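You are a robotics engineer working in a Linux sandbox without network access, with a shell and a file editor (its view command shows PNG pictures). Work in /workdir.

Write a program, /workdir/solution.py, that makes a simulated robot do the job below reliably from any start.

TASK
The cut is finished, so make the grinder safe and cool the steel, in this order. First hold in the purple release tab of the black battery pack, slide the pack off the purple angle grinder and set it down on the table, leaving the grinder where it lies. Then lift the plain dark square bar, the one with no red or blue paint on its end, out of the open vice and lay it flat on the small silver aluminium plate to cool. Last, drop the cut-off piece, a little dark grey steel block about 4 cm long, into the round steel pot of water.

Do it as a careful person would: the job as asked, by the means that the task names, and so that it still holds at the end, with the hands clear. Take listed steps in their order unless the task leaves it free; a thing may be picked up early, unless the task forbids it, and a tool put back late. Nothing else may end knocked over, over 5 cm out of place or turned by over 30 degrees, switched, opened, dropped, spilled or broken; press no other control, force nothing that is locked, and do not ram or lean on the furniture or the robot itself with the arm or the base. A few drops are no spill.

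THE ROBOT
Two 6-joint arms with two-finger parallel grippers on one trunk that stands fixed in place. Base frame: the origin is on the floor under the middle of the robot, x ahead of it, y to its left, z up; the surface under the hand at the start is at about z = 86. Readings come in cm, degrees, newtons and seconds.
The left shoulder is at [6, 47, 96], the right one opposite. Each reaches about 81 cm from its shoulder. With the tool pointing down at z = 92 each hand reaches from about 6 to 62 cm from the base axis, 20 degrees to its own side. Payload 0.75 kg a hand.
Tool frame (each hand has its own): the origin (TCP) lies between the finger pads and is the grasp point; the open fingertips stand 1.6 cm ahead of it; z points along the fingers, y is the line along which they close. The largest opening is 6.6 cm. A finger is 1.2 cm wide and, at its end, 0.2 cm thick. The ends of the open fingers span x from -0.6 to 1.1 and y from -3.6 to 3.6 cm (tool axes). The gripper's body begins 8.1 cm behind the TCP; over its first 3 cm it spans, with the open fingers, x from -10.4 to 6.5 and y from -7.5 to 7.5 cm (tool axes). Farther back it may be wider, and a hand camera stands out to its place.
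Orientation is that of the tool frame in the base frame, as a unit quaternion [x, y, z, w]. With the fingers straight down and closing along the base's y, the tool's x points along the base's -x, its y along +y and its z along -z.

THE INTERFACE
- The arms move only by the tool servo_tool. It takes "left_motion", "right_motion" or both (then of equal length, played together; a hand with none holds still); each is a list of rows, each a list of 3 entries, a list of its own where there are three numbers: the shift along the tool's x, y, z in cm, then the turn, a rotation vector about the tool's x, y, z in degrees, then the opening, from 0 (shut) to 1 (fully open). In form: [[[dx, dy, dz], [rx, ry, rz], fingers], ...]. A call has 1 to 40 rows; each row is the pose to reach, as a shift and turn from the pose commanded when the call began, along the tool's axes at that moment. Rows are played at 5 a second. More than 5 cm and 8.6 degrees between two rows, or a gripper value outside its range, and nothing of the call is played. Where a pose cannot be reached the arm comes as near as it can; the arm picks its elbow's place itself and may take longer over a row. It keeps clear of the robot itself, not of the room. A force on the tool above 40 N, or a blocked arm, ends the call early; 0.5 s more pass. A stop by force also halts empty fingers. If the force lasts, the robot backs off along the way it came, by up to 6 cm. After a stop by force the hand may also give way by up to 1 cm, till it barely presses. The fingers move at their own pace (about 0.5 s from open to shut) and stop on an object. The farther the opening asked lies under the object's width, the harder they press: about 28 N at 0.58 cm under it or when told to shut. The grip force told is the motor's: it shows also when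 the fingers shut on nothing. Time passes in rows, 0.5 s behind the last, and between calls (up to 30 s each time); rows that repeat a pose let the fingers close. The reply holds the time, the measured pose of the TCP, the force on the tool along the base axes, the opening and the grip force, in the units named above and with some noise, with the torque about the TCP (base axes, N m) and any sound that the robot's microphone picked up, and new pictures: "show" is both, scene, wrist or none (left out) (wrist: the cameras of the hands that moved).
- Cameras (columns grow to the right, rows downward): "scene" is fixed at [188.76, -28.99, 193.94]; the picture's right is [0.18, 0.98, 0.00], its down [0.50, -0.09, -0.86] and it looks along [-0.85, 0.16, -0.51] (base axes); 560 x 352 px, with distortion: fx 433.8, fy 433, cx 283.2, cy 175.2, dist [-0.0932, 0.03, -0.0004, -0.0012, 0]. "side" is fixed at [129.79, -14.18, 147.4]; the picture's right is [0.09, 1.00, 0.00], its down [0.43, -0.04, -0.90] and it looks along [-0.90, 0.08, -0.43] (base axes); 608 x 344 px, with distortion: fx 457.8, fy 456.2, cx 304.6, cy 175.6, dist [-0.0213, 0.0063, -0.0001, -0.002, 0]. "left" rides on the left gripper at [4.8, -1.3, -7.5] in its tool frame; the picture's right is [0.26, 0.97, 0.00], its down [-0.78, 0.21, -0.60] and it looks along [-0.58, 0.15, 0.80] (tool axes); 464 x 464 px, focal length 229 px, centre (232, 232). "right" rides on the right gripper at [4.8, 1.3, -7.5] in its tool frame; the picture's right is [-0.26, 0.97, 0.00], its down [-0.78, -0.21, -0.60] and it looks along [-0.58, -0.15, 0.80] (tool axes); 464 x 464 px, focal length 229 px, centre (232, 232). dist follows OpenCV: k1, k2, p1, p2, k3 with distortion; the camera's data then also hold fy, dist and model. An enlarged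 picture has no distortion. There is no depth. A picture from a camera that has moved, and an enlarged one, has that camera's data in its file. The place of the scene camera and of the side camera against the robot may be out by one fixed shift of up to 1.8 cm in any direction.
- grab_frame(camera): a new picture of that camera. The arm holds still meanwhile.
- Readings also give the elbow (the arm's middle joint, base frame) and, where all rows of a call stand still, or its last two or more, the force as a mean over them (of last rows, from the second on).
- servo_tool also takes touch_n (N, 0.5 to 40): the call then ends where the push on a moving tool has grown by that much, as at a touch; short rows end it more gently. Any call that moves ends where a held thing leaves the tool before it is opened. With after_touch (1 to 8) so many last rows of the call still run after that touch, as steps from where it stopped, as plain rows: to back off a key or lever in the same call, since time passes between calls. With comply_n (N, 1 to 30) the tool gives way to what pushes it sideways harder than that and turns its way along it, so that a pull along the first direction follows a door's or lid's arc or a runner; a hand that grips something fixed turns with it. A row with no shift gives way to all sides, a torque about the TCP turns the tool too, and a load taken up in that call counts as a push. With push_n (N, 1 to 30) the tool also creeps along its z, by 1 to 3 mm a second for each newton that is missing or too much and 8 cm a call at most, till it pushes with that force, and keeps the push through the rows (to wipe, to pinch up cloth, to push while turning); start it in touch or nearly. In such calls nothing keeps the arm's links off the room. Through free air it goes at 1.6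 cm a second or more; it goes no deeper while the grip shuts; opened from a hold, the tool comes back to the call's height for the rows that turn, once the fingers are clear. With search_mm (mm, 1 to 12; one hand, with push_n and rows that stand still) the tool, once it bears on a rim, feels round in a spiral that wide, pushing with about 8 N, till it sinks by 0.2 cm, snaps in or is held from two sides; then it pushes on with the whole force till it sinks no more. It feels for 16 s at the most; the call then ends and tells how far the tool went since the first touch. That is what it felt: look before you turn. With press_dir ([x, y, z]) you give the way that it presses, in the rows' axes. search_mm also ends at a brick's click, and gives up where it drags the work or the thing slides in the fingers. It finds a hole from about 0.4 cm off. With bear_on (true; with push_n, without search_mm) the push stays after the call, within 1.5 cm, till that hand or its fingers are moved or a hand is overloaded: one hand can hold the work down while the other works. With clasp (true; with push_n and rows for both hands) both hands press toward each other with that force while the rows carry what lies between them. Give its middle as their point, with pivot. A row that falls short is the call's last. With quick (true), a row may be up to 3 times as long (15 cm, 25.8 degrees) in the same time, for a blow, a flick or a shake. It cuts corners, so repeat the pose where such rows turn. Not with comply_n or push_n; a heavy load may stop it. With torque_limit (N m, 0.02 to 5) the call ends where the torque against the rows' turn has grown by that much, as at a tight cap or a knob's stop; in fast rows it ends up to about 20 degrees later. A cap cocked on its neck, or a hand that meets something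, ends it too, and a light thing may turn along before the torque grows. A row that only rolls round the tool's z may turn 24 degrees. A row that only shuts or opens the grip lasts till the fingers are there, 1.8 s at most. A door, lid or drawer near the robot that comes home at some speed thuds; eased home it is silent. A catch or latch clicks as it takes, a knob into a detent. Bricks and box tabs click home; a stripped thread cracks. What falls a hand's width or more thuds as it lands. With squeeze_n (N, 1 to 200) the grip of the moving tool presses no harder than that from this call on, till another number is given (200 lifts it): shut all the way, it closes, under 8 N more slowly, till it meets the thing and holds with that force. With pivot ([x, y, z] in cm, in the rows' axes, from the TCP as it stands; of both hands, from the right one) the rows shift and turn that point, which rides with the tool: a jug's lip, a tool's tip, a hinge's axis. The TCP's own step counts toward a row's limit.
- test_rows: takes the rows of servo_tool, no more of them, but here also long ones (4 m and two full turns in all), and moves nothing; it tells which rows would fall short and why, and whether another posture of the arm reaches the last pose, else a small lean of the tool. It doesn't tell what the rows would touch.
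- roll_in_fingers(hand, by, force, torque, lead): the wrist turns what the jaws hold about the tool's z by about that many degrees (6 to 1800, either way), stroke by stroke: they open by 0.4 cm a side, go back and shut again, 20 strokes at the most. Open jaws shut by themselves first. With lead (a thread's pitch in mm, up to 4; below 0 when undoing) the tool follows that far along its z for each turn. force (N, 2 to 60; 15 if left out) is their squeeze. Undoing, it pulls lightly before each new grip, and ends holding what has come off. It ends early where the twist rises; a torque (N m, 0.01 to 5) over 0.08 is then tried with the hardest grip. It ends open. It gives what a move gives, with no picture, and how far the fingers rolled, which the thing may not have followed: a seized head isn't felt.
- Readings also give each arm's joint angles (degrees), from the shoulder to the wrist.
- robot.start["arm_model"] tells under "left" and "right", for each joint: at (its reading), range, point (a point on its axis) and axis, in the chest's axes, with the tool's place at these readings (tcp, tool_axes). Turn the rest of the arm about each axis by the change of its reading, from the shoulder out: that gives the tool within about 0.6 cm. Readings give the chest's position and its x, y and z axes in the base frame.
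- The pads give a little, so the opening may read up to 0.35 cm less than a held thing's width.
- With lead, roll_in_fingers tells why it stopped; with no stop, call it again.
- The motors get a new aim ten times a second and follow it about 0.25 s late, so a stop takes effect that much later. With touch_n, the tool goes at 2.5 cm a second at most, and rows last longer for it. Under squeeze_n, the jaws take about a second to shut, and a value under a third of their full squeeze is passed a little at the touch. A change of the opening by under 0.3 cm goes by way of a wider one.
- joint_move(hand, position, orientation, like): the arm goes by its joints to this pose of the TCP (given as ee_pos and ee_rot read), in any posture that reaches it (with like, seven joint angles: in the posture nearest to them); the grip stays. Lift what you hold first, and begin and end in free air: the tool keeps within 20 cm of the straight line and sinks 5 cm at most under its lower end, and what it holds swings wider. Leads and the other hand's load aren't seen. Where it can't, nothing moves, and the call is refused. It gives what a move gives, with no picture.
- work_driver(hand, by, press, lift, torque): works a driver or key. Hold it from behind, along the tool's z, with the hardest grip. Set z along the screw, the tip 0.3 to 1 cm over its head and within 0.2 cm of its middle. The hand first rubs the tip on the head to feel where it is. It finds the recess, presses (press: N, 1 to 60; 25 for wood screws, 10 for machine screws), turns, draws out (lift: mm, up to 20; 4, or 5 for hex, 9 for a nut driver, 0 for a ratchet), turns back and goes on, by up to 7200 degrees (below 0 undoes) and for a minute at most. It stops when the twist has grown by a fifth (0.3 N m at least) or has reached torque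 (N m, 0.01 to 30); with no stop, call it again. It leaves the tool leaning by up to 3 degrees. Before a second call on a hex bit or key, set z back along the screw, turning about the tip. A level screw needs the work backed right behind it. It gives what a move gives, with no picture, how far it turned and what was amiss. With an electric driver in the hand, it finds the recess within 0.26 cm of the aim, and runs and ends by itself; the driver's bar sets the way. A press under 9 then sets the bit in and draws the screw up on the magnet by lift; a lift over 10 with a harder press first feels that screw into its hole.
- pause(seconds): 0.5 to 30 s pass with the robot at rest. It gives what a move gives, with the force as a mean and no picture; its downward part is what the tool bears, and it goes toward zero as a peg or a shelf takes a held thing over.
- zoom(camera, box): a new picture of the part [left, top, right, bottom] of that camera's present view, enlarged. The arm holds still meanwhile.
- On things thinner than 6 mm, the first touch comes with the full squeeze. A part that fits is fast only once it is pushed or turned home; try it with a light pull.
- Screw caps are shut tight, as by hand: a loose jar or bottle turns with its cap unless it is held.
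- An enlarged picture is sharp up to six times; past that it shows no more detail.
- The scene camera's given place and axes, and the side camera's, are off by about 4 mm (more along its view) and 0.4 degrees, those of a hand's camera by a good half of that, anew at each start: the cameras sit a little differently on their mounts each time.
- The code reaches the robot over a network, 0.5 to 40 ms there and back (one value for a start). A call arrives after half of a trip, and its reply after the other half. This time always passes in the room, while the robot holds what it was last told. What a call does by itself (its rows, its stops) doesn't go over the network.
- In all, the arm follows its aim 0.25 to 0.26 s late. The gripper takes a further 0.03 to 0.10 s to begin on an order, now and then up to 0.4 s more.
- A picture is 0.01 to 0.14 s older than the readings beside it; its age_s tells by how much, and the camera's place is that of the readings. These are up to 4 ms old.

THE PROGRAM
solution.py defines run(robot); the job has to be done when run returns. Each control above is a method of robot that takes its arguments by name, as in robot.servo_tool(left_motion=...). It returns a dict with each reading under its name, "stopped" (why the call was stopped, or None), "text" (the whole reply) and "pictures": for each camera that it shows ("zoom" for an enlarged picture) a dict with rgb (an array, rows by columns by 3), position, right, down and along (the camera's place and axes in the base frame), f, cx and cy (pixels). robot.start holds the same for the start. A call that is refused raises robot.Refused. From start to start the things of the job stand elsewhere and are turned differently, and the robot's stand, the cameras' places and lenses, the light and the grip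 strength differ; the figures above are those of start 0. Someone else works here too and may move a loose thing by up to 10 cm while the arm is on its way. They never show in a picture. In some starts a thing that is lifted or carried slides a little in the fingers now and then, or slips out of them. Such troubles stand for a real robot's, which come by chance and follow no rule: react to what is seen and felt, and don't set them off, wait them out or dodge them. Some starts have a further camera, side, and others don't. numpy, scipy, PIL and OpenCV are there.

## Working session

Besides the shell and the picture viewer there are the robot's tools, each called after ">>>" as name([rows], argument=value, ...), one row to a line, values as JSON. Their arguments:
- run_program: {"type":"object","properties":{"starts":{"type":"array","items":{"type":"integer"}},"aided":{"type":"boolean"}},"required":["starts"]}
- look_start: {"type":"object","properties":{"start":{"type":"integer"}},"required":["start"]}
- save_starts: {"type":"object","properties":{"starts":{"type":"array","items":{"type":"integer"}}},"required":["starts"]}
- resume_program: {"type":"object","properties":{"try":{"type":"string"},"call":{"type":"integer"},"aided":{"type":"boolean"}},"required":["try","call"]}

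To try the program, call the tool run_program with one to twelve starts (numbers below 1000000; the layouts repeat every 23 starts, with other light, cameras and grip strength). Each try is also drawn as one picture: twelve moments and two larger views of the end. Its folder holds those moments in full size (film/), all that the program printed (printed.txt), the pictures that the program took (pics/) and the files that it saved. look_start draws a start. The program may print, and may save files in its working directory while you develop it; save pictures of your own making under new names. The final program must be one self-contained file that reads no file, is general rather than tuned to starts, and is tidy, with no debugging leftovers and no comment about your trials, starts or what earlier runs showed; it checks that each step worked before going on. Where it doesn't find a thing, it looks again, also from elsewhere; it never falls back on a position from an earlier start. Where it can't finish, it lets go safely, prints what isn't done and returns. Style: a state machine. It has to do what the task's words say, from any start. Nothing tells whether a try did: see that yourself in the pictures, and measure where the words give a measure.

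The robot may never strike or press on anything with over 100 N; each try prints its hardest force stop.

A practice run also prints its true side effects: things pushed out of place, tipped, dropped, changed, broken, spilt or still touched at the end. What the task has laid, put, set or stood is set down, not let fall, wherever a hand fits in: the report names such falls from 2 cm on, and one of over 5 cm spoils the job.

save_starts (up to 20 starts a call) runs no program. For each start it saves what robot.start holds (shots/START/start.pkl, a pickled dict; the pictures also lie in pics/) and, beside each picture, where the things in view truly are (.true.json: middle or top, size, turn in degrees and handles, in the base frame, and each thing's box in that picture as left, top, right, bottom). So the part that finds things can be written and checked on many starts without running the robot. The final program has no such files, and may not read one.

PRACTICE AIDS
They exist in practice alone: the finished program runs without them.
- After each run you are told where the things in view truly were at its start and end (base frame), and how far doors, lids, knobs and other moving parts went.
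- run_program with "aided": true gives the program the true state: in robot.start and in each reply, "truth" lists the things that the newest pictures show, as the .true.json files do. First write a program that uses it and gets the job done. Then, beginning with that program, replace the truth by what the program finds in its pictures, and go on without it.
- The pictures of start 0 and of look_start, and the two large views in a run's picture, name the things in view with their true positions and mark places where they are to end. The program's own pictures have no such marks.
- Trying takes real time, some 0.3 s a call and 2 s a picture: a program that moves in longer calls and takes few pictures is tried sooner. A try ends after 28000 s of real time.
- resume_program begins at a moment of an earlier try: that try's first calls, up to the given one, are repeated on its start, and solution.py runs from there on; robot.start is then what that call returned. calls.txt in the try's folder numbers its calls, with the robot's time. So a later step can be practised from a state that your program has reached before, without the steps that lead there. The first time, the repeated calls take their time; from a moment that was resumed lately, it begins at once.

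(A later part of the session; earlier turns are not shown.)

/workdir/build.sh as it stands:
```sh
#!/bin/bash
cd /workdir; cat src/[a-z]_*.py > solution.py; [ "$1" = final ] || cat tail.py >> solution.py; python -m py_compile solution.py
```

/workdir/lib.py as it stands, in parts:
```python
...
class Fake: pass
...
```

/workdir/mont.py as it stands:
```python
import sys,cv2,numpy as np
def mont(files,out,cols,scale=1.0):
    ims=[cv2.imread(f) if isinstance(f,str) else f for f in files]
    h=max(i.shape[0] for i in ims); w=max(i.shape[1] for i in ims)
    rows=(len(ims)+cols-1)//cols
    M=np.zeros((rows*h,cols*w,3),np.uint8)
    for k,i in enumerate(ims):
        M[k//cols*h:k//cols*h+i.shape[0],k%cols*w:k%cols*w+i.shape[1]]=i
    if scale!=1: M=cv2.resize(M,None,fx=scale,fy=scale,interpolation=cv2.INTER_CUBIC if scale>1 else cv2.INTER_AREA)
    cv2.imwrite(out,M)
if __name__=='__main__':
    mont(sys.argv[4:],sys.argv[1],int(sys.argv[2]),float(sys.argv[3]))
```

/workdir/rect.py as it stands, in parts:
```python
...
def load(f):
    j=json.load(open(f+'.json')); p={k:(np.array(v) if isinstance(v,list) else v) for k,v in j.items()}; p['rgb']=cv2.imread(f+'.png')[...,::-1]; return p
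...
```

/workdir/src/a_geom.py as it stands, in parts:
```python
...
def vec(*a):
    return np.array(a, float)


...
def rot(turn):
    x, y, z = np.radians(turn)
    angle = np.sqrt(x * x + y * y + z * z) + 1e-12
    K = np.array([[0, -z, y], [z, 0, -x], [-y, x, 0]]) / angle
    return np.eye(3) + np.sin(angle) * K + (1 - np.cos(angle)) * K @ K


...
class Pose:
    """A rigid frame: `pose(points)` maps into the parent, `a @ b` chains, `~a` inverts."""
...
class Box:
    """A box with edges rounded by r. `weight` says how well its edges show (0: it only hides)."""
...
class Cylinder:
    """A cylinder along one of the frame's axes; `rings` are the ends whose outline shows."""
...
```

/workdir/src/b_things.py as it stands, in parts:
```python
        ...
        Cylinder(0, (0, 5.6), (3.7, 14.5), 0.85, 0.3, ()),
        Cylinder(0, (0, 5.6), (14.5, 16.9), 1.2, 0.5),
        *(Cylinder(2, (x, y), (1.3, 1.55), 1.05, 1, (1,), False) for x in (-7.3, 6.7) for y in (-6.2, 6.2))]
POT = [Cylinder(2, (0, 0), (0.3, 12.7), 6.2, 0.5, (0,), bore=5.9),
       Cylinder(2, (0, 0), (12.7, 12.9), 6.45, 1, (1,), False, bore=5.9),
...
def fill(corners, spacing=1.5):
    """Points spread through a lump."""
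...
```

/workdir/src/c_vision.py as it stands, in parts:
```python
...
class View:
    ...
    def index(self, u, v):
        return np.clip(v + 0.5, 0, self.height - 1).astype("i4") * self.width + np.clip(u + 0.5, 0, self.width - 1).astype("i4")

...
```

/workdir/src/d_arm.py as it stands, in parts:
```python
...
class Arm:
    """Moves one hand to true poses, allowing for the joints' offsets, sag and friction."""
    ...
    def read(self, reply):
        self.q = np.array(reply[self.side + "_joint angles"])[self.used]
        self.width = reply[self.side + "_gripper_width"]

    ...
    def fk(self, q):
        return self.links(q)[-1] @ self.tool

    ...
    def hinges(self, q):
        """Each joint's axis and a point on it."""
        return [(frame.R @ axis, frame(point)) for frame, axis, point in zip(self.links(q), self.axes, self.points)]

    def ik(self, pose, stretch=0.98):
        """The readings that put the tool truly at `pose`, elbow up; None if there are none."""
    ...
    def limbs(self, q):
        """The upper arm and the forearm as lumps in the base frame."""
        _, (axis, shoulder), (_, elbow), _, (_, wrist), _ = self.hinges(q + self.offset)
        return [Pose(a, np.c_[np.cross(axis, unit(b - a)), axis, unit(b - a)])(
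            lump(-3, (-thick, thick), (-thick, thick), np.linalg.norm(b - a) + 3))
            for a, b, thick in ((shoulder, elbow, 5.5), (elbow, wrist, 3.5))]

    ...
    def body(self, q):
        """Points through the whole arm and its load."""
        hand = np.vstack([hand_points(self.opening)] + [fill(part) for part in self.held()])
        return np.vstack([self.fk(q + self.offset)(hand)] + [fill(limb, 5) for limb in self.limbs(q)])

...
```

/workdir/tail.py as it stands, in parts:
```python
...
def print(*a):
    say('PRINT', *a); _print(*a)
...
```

View /workdir/v/a.png

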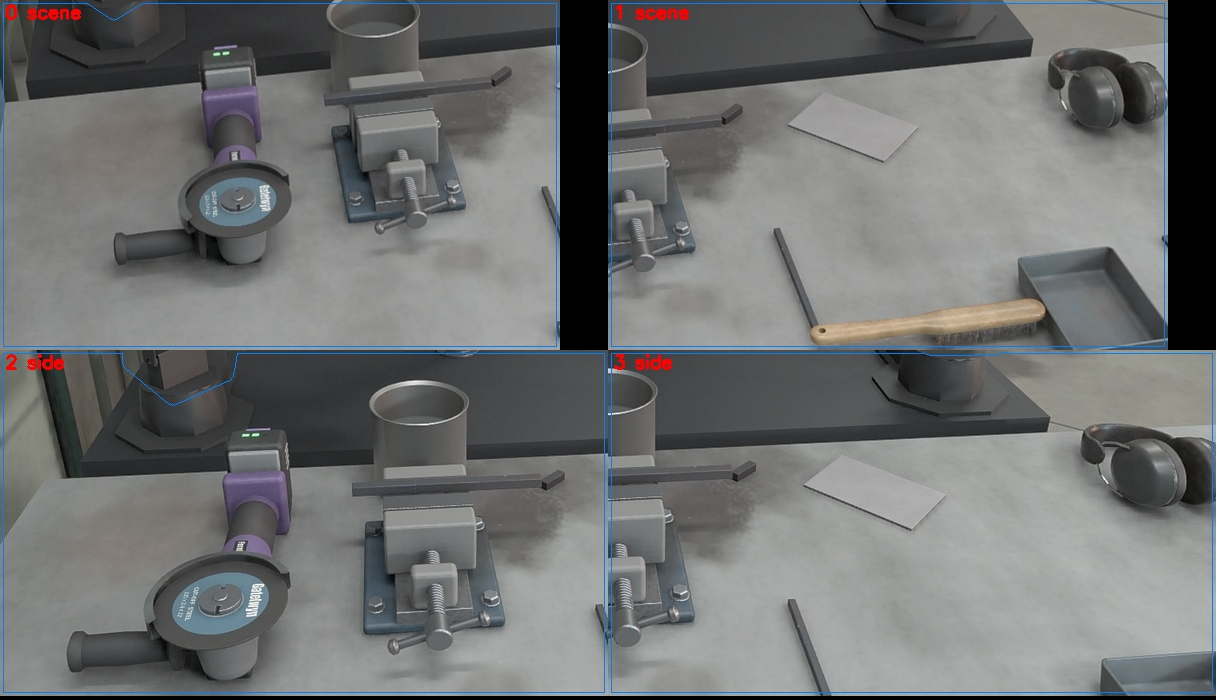

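```bash
cd /workdir && cat > sub.py <<'E'
def sub(f,a,b,c=1):
    f='/workdir/'+f; s=open(f).read(); assert a in s,(f,a); open(f,'w').write(s.replace(a,b,c))
def between(f,a,b,new):
    f='/workdir/'+f; s=open(f).read(); i=s.index(a); j=s.index(b,i) if b else len(s); open(f,'w').write(s[:i]+new+s[j:])
E
python - <<'E'
from sub import *
sub('src/d_arm.py','''"""Points through the whole arm and its load."""''','''"""Points through the forearm, the hand and its load."""''')
sub('src/d_arm.py','''np.vstack([self.fk(q + self.offset)(hand)] + [fill(limb, 5) for limb in self.limbs(q)])''','''np.vstack([self.fk(q + self.offset)(hand), fill(self.limbs(q)[1], 5)])''')
sub('src/b_things.py','''        Cylinder(0, (0, 5.6), (14.5, 16.9), 1.2, 0.5),
''','''        Cylinder(0, (0, 5.6), (14.5, 16.9), 1.2, 0.5),
        Box((15, 16.5), (-6.5, 6.5), (3.8, 7.4), 0, 0),
''')
E
./build.sh
```

```text
(no output)
```

>>> run_program(starts=[0], aided=true)

```text
start 0: the program ran to its end; ended at 233 s after 110 calls; force stops 0; side effects: none; picture: runs/017_start0/film.png
truly, at the start (base frame, cm): angle grinder middle [52.4, -34.7, 90.8], turned 0.0 degrees; square steel bar middle [47.6, -7.5, 95.1], turned 90.0 degrees; aluminium coupon middle [39.6, 24.0, 86.2], turned 44.0 degrees; steel sample middle [34.1, 8.0, 86.6], turned -49.0 degrees; quench pot middle [33.0, -10.0, 92.5], turned 90.0 degrees; battery release tab middle [35.5, -30.5, 96.2], turned to -0.0 degrees (shut 0.0, open 14.0); battery pack middle [38.3, -30.5, 92.1], turned 0.0 degrees; ear defenders middle [40.0, 60.0, 90.1], turned 90.0 degrees; vice jaw middle [54.0, -10.0, 92.5], slid to 3.0 (shut 0.0, open 3.2); cut-off disc middle [65.4, -30.5, 94.3], turned to 0.0 degrees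 (shut 0.0, open 360.0); vice screw handle middle [65.0, -10.0, 91.6], turned to 2700.0 degrees (shut 0.0, open 2880.0)
truly, at the end (base frame, cm): angle grinder middle [52.4, -34.7, 90.8], turned 0.0 degrees; square steel bar middle [39.8, 23.4, 87.0], turned 90.0 degrees; aluminium coupon middle [39.5, 23.7, 86.2], turned 45.0 degrees; steel sample middle [31.5, -11.0, 87.0], turned -72.0 degrees; quench pot middle [33.0, -10.0, 92.5], turned 90.0 degrees; battery release tab middle [32.4, -41.5, 95.3], turned to -0.0 degrees (shut 0.0, open 14.0); battery pack middle [35.1, -41.5, 91.2], turned 0.0 degrees; ear defenders middle [40.0, 60.0, 90.1], turned 90.0 degrees
truly, parts that move: battery release tab turns from 0 (shut) to 14 (open) degrees: -0 at the start, -0 to 14 on the way, -0 at the end; vice jaw slides from 0 (shut) to 32 (open) mm: 30 at the start, 30 to 30 on the way, 30 at the end; cut-off disc turns from 0 (shut) to 360 (open) degrees: 0 at the start, 0 to 0 on the way, -0 at the end; vice screw handle turns from 0 (shut) to 2880 (open) degrees: 2700 at the start, 2700 to 2700 on the way, 2700 at the end; grinder switch slides from 0 (shut) to 12 (open) mm: 0 at the start, 0 to 0 on the way, 0 at the end
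```

```bash
cd /workdir && cut -c1-200 runs/017_start0/out.txt
```

```text
== survey call 0 t 0
   view 0 call 4 scene 
   view 1 call 4 scene 
   view 2 call 4 side 
   view 3 call 4 side 
   leads grinder with pack  0.59[-1.43 -0.4   0.9 ] 0.43[ -20.7    -0.85 -178.2 ] 0.25[-9.53 26.38 87.7 ]
   leads vice  0.64[-0.36 -0.38  0.  ] 0.22[-25.44   5.74  89.06] 0.18[-26.4   -3.08 -99.78]
   leads pot  0.76[ 0.12 -0.52  0.  ] 0.24[-3.52 46.92  0.  ]
   leads bar vice 0.82[-0.02 -0.3   0.89]
   leads plate None 0.87[-0.08 -0.32  1.  ] 0.45[ 38.84  15.88 -44.  ] 0.42[-17.64 -65.6   46.99]
   leads piece None 0.73[ 0.06 -0.56 -4.57] 0.48[ 45.54  11.62 -50.29] 0.48[ 45.4    4.82 -42.44]
== find_pack call 4 t 36
   go right [ 49.3  -29.08 106.28] z [ 0.  0. -1.] q [ 23.  24.  57.  -0. 100.  53.] err [ 0.15  0.01 -0.79]
   view 4 call 8 scene grind 0.68/152 vice 0.80/182 pot 0.72/2 bar 0.66/56
   view 5 call 8 side grind 0.67/197 vice 0.83/186 pot 0.75/6 bar 0.76/56
   view 6 call 8 right grind 0.77/114 vice 0.85/44 [ 0.96  0.22  0.11 -2.44 -0.33 -2.64] 0.59
   sees grinder with pack True 0.69 [-0.33 -0.4   0.12]
   go right [ 36.2  -33.99 107.13] z [ 0.  0. -1.] q [ 22.  -6.  95.   2.  91. -34.] err [ 0.06 -0.15  0.04]
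   view 7 call 12 scene grind 0.70/206 vice 0.80/174 pot 0.94/46 bar 0.73/50
   view 8 call 12 side grind 0.67/205 vice 0.84/177 pot 0.94/44 bar 0.80/57
   view 9 call 12 right grind 0.77/104 vice 0.75/145 pot 0.01/7 bar 0.84/34 [ 0.52  0.2   0.03 -1.9  -0.4  -2.89] 0.43
== grip_pack call 12 t 80
   go right [ 38.01 -30.96 105.45] z [ 0.  0. -1.] q [ 26.   0.  91.   2.  90. -61.] err [ 0.01  0.02 -0.29]
   view 10 call 14 right grind 0.89/132 vice 0.81/99 pot 0.71/57 bar 0.88/33 plate 0.68/16 [ 0.68  0.24 -0.07 -1.87 -0.06 -2.61] 0.39
   sees grinder with pack True 0.87 [-0.04 -0.39  0.15]
      line 15 [ 37.98 -30.93 100.45] err [ 0.24  0.12 -0.1 ] [0.11 0.17 0.46] F [1.6 2.2 7.7] w 6.61
   view 11 call 16 right grind 0.84/160 vice 0.80/98 pot 0.64/57 bar 0.91/31 plate 0.55/8 [ 0.65  0.23  0.04 -1.75 -0.16 -2.62] 0.38
   sees grinder with pack True 0.83 [-0.03 -0.36  0.16]
      line 17 [ 37.99 -30.9   99.75] err [ 0.1   0.03 -0.06] [-0.14  0.03 -0.01] F [15.9  6.   4.4] w 6.61
      line 18 [ 37.99 -30.9   99.75] err [-0.03 -0.02 -0.19] [ 0.04  0.12 -0.05] F [15.5  8.6  4.7] w 6.61
      line 19 [ 37.99 -30.9   99.75] err [-0.05 -0.01 -0.01] [-0.09 -0.28 -0.09] F [ 6.2  1.7 -4.2] w 6.61
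      line 20 [ 37.99 -30.9   97.45] err [-0.08  0.02 -0.14] [ 0.04  0.12 -0.16] F [2.9 1.1 7.7] w 6.61
      line 21 [ 38.41 -30.9   96.32] err [-0.13 -0.02  0.39] [ 0.14 -0.6  -0.47] F [-16.3  -5.6   5.7] w 6.50
   ! 22 None click
      grip 0 5.53
== free_pack call 22 t 96
      line 23 [ 38.52 -30.9   96.4 ] err [-0.01  0.01  0.34] [-0.11 -0.74 -0.1 ] F [-20.2  -6.9   1.9] w 5.63
   ! 24 None pop
      line 24 [ 38.65 -30.9   96.52] err [ 0.08 -0.02  0.38] [ 0.33 -0.84 -0.25] F [-13.   -5.2   5.9] w 5.58
      line 25 [ 38.41 -30.9   99.57] err [-0.11 -0.1  -0.8 ] [-0.48  1.04  0.3 ] F [15.2  6.3 -6. ] w 5.58
   view 12 call 28 scene vice 0.81/173 pot 0.93/44 bar 0.73/50 grind 0.59/118
   view 13 call 28 side vice 0.84/176 pot 0.89/43 bar 0.81/57 grind 0.56/108
   view 14 call 28 right vice 0.84/67 pot 0.63/46 bar 0.91/24 plate 0.77/12 grind 0.88/22 [ 0.78  0.27  0.07 -1.87 -0.22 -2.52] 0.38
      line 29 [ 38.41 -30.9  106.07] err [-0.2  -0.09 -0.2 ] [ 0.    0.28 -0.46] F [  1.3   0.7 -13.2] w 5.58
== set_pack call 29 t 110
      line 30 [ 35.43 -41.86 105.86] err [ 0.07 -0.01  0.37] [ 0.19 -0.72 -0.56] F [18.2  3.5  1.9] w 5.58
      line 31 [ 35.43 -41.86  98.72] err [-0.17 -0.07  0.22] [-0.05 -0.68  0.37] F [2.5 1.4 2.4] w 5.58
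      line 32 [ 35.43 -41.86  96.72] err [-0.07 -0.11 -0.31] [ 0.04  0.45 -0.13] F [-0.4 -1.3 -0.6] w 5.57
      line 33 [ 35.35 -41.97  96.06] err [-0.05  0.13 -0.22] [0.07 0.11 0.13] F [0.4 0.7 3.7] w 5.57
      line 34 [ 35.35 -41.97  95.71] err [-0.03  0.15  0.07] [0.31 0.04 0.15] F [ 1.1  0.7 10.1] w 5.56
      line 35 [ 35.35 -41.97  95.36] err [0.08 0.11 0.4 ] [ 0.37 -0.26  0.14] F [ 6.5  1.3 20.6] w 5.56
      line 36 [ 35.35 -41.97  95.01] err [0.18 0.13 0.73] [ 0.45 -0.85  0.12] F [ 7.6  0.8 25.4] w 5.48
      grip 6.60 6.60
      line 39 [ 35.48 -41.83 102.7 ] err [-0.11  0.05  0.19] [-0.03  0.02 -0.15] F [-0.1  0.6 -9.9] w 6.60
== check_pack call 39 t 127
   go right [ 35.39 -45.24 106.28] z [ 0.  0. -1.] q [  3. -13. 103.   2.  90. -84.] err [-0.06 -0.07  0.27]
   view 15 call 43 scene vice 0.83/4 pot 0.74/11 bar 0.71/10 grind 0.67/139 pack 0.85/102
   view 16 call 43 side vice 0.95/23 pot 0.77/3 bar 0.92/14 grind 0.62/127 pack 0.81/113
   view 17 call 43 right vice 0.75/101 pot 0.84/56 bar 0.79/22 plate 0.46/6 grind 0.78/42 pack 0.82/76 [ 0.99  0.31 -0.1  -1.93 -0.55 -2.2 ] 0.36
   sees pack True 0.82 [ 0.13 -0.17  0.73]
   sees grinder True 0.66 [-0.06 -0.17  0.06]
== find_bar call 43 t 133
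   go left [ 37.62  27.04 106.28] z [ 0.  0. -1.] q [ 32.   3.  86.   1.  91. -28.] err [ 0.1  -0.08 -0.48]
   view 18 call 48 scene vice 0.82/15 bar 0.88/26 plate 0.96/79 piece 0.76/16
   view 19 call 48 side vice 0.90/10 bar 0.92/28 plate 0.96/86 piece 0.80/18
   view 20 call 48 left vice 0.71/125 pot -0.01/4 bar 0.69/29 plate 0.96/56 grind 0.66/28 [ 2.21 -0.02  0.24 -4.08 -0.76 -5.19] 0.46
   sees plate True 0.95 [-0.12 -0.06  0.03]
   sees bar True 0.81 [-0.02 -0.21  0.26]
== grip_bar call 48 t 147
   grip ('left', array([5.5 , 0.  , 1.31]), array([-0.64,  0.  , -0.77]), array([-0.77,  0.  ,  0.64]), np.float64(3.4000000000000004))
   go left [ 47.54   2.29 101.17] z [ 0.   -0.64 -0.77] q [ 36.  37.  54.  38.  67. 125.] err [ 0.04 -0.31 -1.02]
   view 21 call 51 left vice 0.78/222 pot 0.46/37 bar 0.80/73 plate 1.02/17 [ 2.04  0.2   0.21 -4.29 -1.24 -5.47] 0.35
   sees bar True 0.78 [ 0.04 -0.2   0.19]
      line 52 [47.62 -0.27 98.11] err [ 0.02 -0.34 -1.1 ] [0.39 0.89 0.14] F [-20.9  17.5  -3.3] w 3.38
      line 53 [47.62 -0.27 98.11] err [-0.04 -0.13 -0.74] [ 0.28  0.24 -0.26] F [ 14.7 -11.7  -1.1] w 3.38
      line 54 [47.62 -0.27 98.11] err [0.22 0.04 0.21] [-0.26 -0.34 -0.05] F [ 17.2 -13.1   0.2] w 3.38
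      line 55 [47.62 -0.27 98.11] err [0.03 0.06 0.04] [0.18 0.02 0.32] F [ 8.7 -6.4 -2.3] w 3.38
      line 56 [47.62 -2.2  95.81] err [ 0.02 -0.07 -0.6 ] [0.12 0.63 0.16] F [-20.5  18.6  -2. ] w 3.38
      line 57 [47.62 -2.2  95.81] err [-0.05 -0.08 -0.39] [ 0.25  0.28 -0.15] F [10.4 -8.  -4.7] w 3.38
      grip 0 1.17
      line 59 [ 47.59  -2.22 100.49] err [-0.01 -0.02 -0.76] [ 0.77  0.34 -0.14] F [-26.8  22.  -10.8] w 1.17
== lay_bar call 59 t 178
   raised 6.00
   go left [39.7  29.46 94.71] z [-0.01 -0.64 -0.77] q [  6.   4. 116.  50.  64.  79.] err [0.03 0.01 0.08]
   view 22 call 64 scene vice 0.86/15 plate 0.94/79 piece 0.75/18
   view 23 call 64 side vice 0.92/10 plate 0.92/86 piece 0.81/20
   view 24 call 64 left plate 0.90/43 piece 0.93/6 [ 2.06  0.15  0.23 -4.36 -1.21 -5.54] 0.41
   sees plate True 0.91 [ 0.01  0.02 -0.05]
      line 65 [39.71 29.51 90.71] err [ 0.09 -0.04 -0.13] [-0.15 -0.19 -0.07] F [ 2.9 -0.5  4.2] w 1.17
      line 66 [39.71 29.51 88.71] err [-0.03 -0.19 -0.07] [-0.29 -0.05 -0.27] F [2.6 1.5 3.3] w 1.17
      line 67 [39.68 29.33 88.29] err [ 0.01 -0.16 -0.03] [-0.17  0.    0.29] F [3.5 0.9 3.8] w 1.17
      line 68 [39.68 29.33 87.94] err [ 0.06 -0.22  0.1 ] [-0.4  -0.16  0.27] F [ 2.2 -0.2  5.1] w 1.17
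      line 69 [39.68 29.33 87.59] err [ 0.04 -0.26  0.14] [-0.51 -0.05  0.21] F [2.7 1.8 6. ] w 1.17
      line 70 [39.68 29.33 87.24] err [ 0.1  -0.26  0.37] [-0.53 -0.1   0.31] F [2.  2.5 8.5] w 1.17
      line 71 [39.68 29.33 86.89] err [ 0.21 -0.35  0.7 ] [-0.86 -0.43  0.52] F [ 2.1  2.4 14.1] w 1.17
      grip 3.40 3.35
      line 74 [39.95 28.79 94.57] err [-0.04 -0.14  0.23] [-0.17 -0.52 -0.03] F [ -1.4  -0.3 -10. ] w 3.36
== check_bar call 74 t 213
   go left [ 37.84  20.96 106.28] z [ 0.  0. -1.] q [ 37.  10.  76.   5.  95. 105.] err [ 0.14 -0.02  0.02]
   view 25 call 78 scene vice 0.84/15 plate 0.80/67 piece 0.76/18 bar 0.94/86
   view 26 call 78 side vice 0.88/10 plate 0.79/71 piece 0.82/20 bar 0.96/94
   view 27 call 78 left plate 0.91/38 bar 0.91/60 [ 1.91  0.1   0.25 -4.45 -0.61 -5.77] 0.41
   sees bar True 0.94 [-0.05  0.06  0.17]
== find_piece call 78 t 222
   go left [ 31.04   6.17 106.28] z [ 0.  0. -1.] q [ 57.  26.  52.   4. 102.  95.] err [-0.13 -0.15 -0.2 ]
   view 28 call 82 scene vice 0.81/271 pot 0.80/96 plate 0.83/63 piece 0.79/19 bar 0.95/77
   view 29 call 82 side vice 0.81/253 pot 0.84/76 plate 0.81/63 piece 0.87/20 bar 0.97/81
   view 30 call 82 left vice 0.51/82 pot 0.36/28 plate 0.87/18 piece 0.70/14 bar 0.89/18 [ 1.93  0.01  0.16 -4.25 -0.84 -5.7 ] 0.35
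   sees piece True 0.77 [ 0.02 -0.03 -0.24]
== grip_piece call 82 t 231
   grip ('right', array([0.  , 0.  , 1.96]), array([ 0.  ,  0.34, -0.94]), array([-0.  , -0.94, -0.34]), np.float64(6.2))
   go right [ 25.23   2.85 103.85] z [ 0.3   0.17 -0.94] q [ 73.  26.  59. -12.  81.  46.] err [ 0.17  0.23 -0.42]
   view 31 call 89 scene vice 0.82/270 pot 0.80/96 plate 0.84/63 piece 0.80/19 bar 0.95/77
   view 32 call 89 side vice 0.84/254 pot 0.84/76 plate 0.82/63 piece 0.87/20 bar 0.98/81
   view 33 call 89 right vice 0.83/6 pot 0.59/26 plate 0.73/12 piece 0.72/16 bar 0.85/15 [ 0.79  0.47 -0.14 -1.72 -0.53 -2.56] 0.32
   go right [32.29  6.38 94.54] z [ 0.26  0.22 -0.94] q [66. 39. 56. -8. 68. 31.] err [-0.02  0.35 -0.36]
   view 34 call 91 right vice 0.73/18 plate 0.61/16 piece 0.79/26 bar 0.90/25 [ 0.81  0.47 -0.17 -1.7  -0.44 -2.46] 0.33
   sees piece True 0.73 [-0.01 -0.07 -0.27]
      line 92 [33.32  7.26 90.78] err [ 0.07  0.11 -0.72] [-0.73  0.36 -0.12] F [-11.6 -23.6  -1.4] w 6.18
      line 93 [33.32  7.26 90.78] err [ 0.15  0.16 -0.57] [0.05 0.06 0.25] F [12.6 28.3  0.8] w 6.18
      line 94 [33.32  7.26 90.78] err [0.14 0.12 0.03] [ 0.32 -0.07  0.21] F [ 8.1 16.  -3.5] w 6.18
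      line 95 [34.09  7.93 87.96] err [-0.09  0.01  0.05] [ 0.16 -0.13 -0.21] F [-10.9 -22.9   1.2] w 6.16
      grip 0 3.88
      line 97 [34.04  8.1  92.94] err [ 0.29 -0.02 -0.14] [ 0.21 -0.16 -0.54] F [-2.4 -3.9 -9.4] w 3.88
== drop_piece call 97 t 271
   raised 6.00
   go right [ 33.35 -10.16 104.5 ] z [ 0.  0. -1.] q [52. 20. 65.  2. 96. 26.] err [-0.13 -0.14  0.29]
   view 35 call 101 scene vice 0.80/293 pot 0.81/95 grind 0.71/86 bar 0.79/10
   view 36 call 101 side vice 0.84/274 pot 0.84/80 grind 0.65/57 bar 0.77/10
   view 37 call 101 right vice 0.60/52 pot 0.76/88 plate 0.11/5 grind 0.85/26 [ 0.65  0.69 -0.09 -1.79 -0.66 -2.22] 0.32
   sees pot True 0.80 [ 0.33 -0.15  0.  ]
      line 102 [ 33.33 -10.15  97.5 ] err [0.08 0.12 0.09] [ 0.08 -0.06  0.32] F [3.6 3.3 7. ] w 3.88
      grip 6.20 6.18
      line 104 [ 33.35 -10.04 104.2 ] err [-0.01 -0.15 -0.38] [-0.08  0.06  0.18] F [-10.1 -11.3  -9.6] w 6.18
== check_piece call 104 t 292
   go right [ 29.03 -12.63 111.07] z [ 0.  0. -1.] q [ 55.  12.  64.   2. 105.  28.] err [ 0.02 -0.02  0.45]
   view 38 call 108 scene vice 0.80/293 pot 0.79/101 grind 0.71/86 bar 0.78/10
   view 39 call 108 side vice 0.83/274 pot 0.83/80 grind 0.66/57 bar 0.79/10
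   view 40 call 108 right vice 0.57/89 pot 0.81/86 grind 0.87/34 pack 0.77/7 [ 0.57  0.67 -0.11 -1.69 -0.77 -2.29] 0.31
   leads piece pot 0.75[ 0.58  0.05 -1.58] 0.33[  2.24   5.13 -21.57] 0.26[  4.72  -1.01 -17.3 ]
   sees piece True 0.00 [ 0.58  0.05 -1.58]
== finish call 108 t 300
END t 310
```

View /workdir/runs/017_start0/film.png

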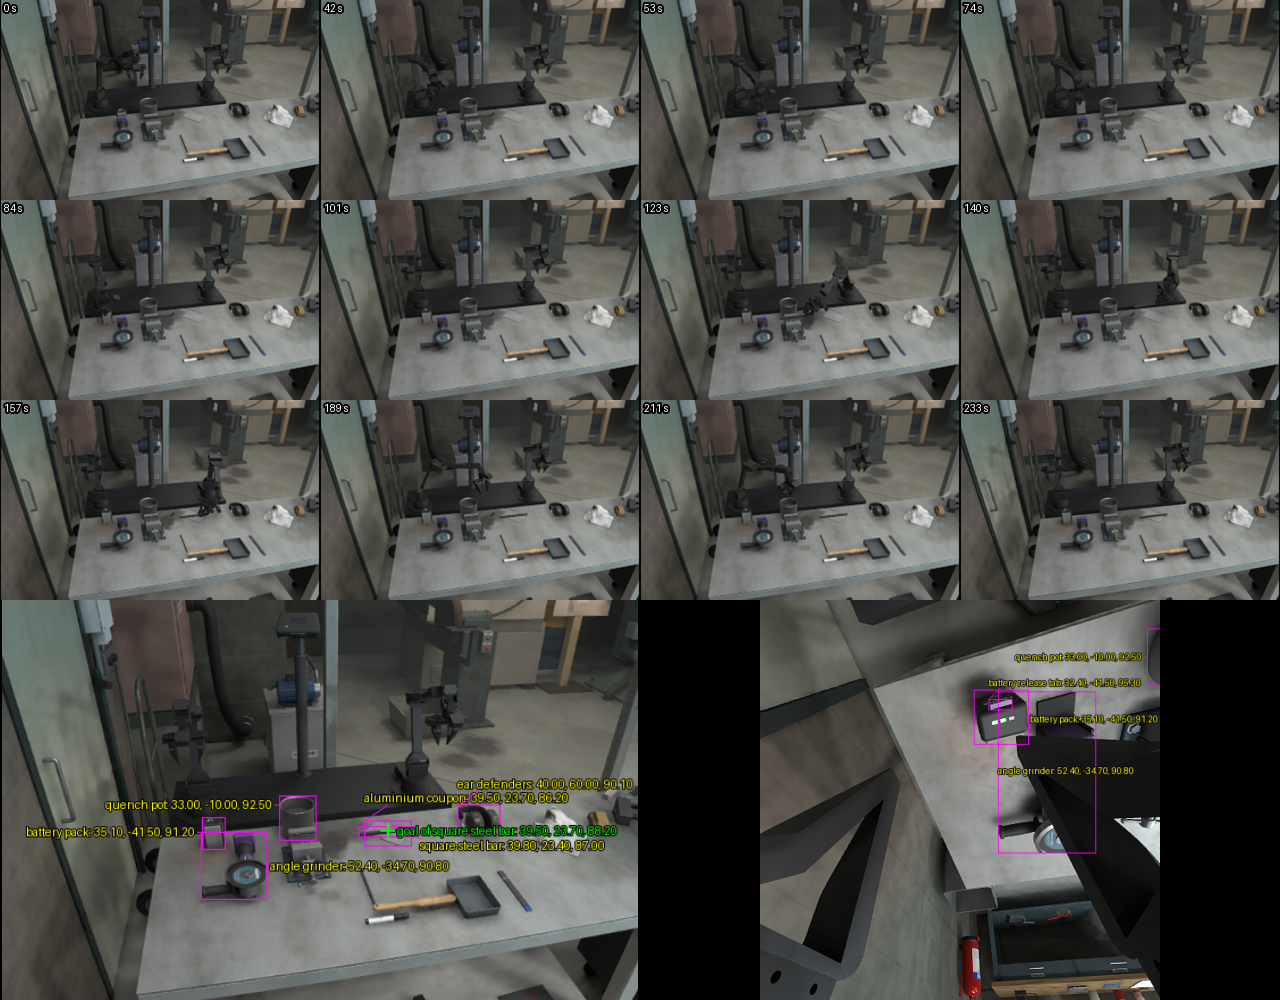

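```bash
cd /workdir && cat > fitgive.py <<'E'
from lib import *
def rows(run):
    L=pickle.load(open(run+'/log.pkl','rb')); rb=Fake(); rb.start=L[0][2]; out=[]
    for side in('left','right'):
        a=Arm(rb,side); p=a.fk(a.q); cmd=a.fk(a.q-vec(0,1.1,.35,0,0,0)); qc0=a.ik(cmd,1)
        for n,(name,k,r) in enumerate(L):
            if name!='servo_tool' or side+'_motion' not in k: continue
            path=[cmd@Pose(x[0],rot(x[1])) for x in k[side+'_motion']]; q0=a.q; a.read(r)
            if r['stopped']: cmd=a.fk(a.q); continue
            cmd=path[-1]; qc=a.ik(cmd,1)
            if qc is None: continue
            prev=a.ik(path[max(len(path)-5,0)],1) if len(path)>4 else qc0
            H=a.hinges(a.q); out_=lambda P,i:((P-H[i][1])@np.cross(H[i][0],Z))
            out.append(dict(side=side,n=n,e=a.q-qc,dq=a.q-q0,last=qc-prev,q=a.q,wr=out_(H[4][1],1),el=out_(H[2][1],1),fa=out_(H[4][1],2),tc=out_(a.fk(a.q).p,4),F=r[side+'_contact_force'],w=a.width)); qc0=qc
    return out
if __name__=='__main__':
  for r in rows(sys.argv[1]): print(r['side'][0],r['n'],r['e'],'last',r['last'][:3].round(1),'%.0f %.0f %.0f'%(r['wr'],r['el'],r['tc']))
E
python fitgive.py runs/017_start0 | awk 'NR%2==0' | head -40
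```

```text
l 49 [-0.21  0.86  0.74 -0.12  0.4   0.11] last [ 0.2  2.  -2. ] 50 20 5
l 52 [-0.2   0.91  0.8   0.17  0.41  0.08] last [ 1.4  2.3 -1.5] 54 24 6
l 54 [-0.21  2.99  0.94  0.55 -0.08 -0.55] last [-0.1 -0.7 -0.7] 54 24 6
l 56 [-0.32  0.79  1.38  0.57  0.14 -0.41] last [ 0.4  1.3 -1. ] 55 25 6
l 58 [-0.26  3.22  0.66  0.39 -0.13 -0.19] last [0. 0. 0.] 55 25 6
l 60 [-0.04  3.28 -0.17 -0.6   0.61 -0.05] last [-2.6 -3.1  5.9] 39 10 0
l 65 [-0.    1.21 -0.16 -0.68  0.26 -0.09] last [-0.   2.5  1.3] 34 11 -6
l 67 [-0.06  0.94 -0.01 -0.59  0.14  0.04] last [0.1 0.7 0.2] 34 12 -7
l 69 [-0.07  0.88 -0.14 -0.34  0.42 -0.09] last [0.  0.5 0.2] 34 13 -7
l 71 [-0.08  0.19 -0.34 -0.21  0.68  0.39] last [0.  0.5 0.1] 34 13 -7
l 73 [-0.17  1.01  0.06 -0.06  0.12 -0.25] last [0. 0. 0.] 34 13 -7
l 75 [-0.64  0.61  0.92  0.64 -0.39 -0.28] last [ 3.9  0.7 -5.1] 41 11 -0
l 83 [-0.22  2.29 -0.39  0.15 -0.13  0.14] last [-4.  -2.9  2.3] 29 1 0
r 5 [ 0.27  0.77  0.07 -0.23  0.16  0.11] last [-3.9  2.2  0. ] 47 18 -0
r 13 [ 0.03  0.64  0.64 -0.19  0.57  0.33] last [ 1.1  1.7 -0.9] 36 6 -0
r 17 [-0.08  2.29 -0.6  -0.15  0.6  -0.09] last [ 0.4 -1.7  1.4] 36 6 0
r 19 [ 0.03  2.1   0.48 -0.25 -0.07  0.11] last [ 0.3 -0.1 -0.8] 36 6 0
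r 21 [ 0.26 -0.66  0.8  -0.44 -0.18  0.85] last [-0.3  1.1 -1. ] 40 11 -4
r 23 [ 0.39 -0.45  0.54 -0.73 -0.18  0.7 ] last [-0.4  1.3 -1.6] 41 12 -5
r 25 [-0.11  3.22  0.32 -0.11  0.09 -0.33] last [ 0.3 -1.   0.1] 40 11 -4
r 30 [ 0.33  2.75 -0.06 -0.17  0.1   0.69] last [-3.4 -1.8  2.1] 34 4 -4
r 32 [ 0.06  0.61  0.24 -0.48 -0.07  0.19] last [-0.   0.8  0.8] 34 6 -4
r 34 [ 0.11  0.23 -0.14 -0.26  0.24  0.33] last [0.  0.2 0.4] 34 6 -4
r 36 [ 0.   -0.46 -0.78 -0.28  0.67  0.27] last [0.  0.2 0.4] 34 6 -4
r 38 [-0.08  0.32  0.   -0.37  0.11  0.09] last [0. 0. 0.] 34 6 -4
r 40 [ 0.4   1.85 -0.28 -0.36  0.43  0.38] last [-2.1 -3.4  0.7] 29 -1 0
r 85 [-0.33  0.32  1.03  0.27  0.08 -0.13] last [ 4.   2.4 -1.4] 40 11 3
r 90 [ 0.16  0.36  1.26 -0.24 -0.25  0.43] last [-2.4  4.  -1.3] 53 23 6
r 93 [-0.19  3.22  0.12  0.3   0.31 -0.18] last [ 0.2 -2.9  1.4] 55 25 6
r 95 [ 0.15  0.27  1.14  0.24  0.1  -0.03] last [-0.1  1.3 -0.5] 55 26 6
r 97 [-0.08  3.4   0.87 -0.17 -0.23  0.41] last [ 0.  -0.2 -1.4] 55 25 6
r 102 [-0.05  0.61 -0.38  0.12  0.5  -0.09] last [0.1 0.9 3.7] 46 16 0
r 104 [-0.1   1.04  1.37  0.11 -0.62 -0.14] last [ 0.   1.7 -3.2] 46 16 -0
r 109 [ 0.33  1.4   0.01 -0.42 -0.25  0.34] last [-4.1 -2.1  1.6] 25 -2 0
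```

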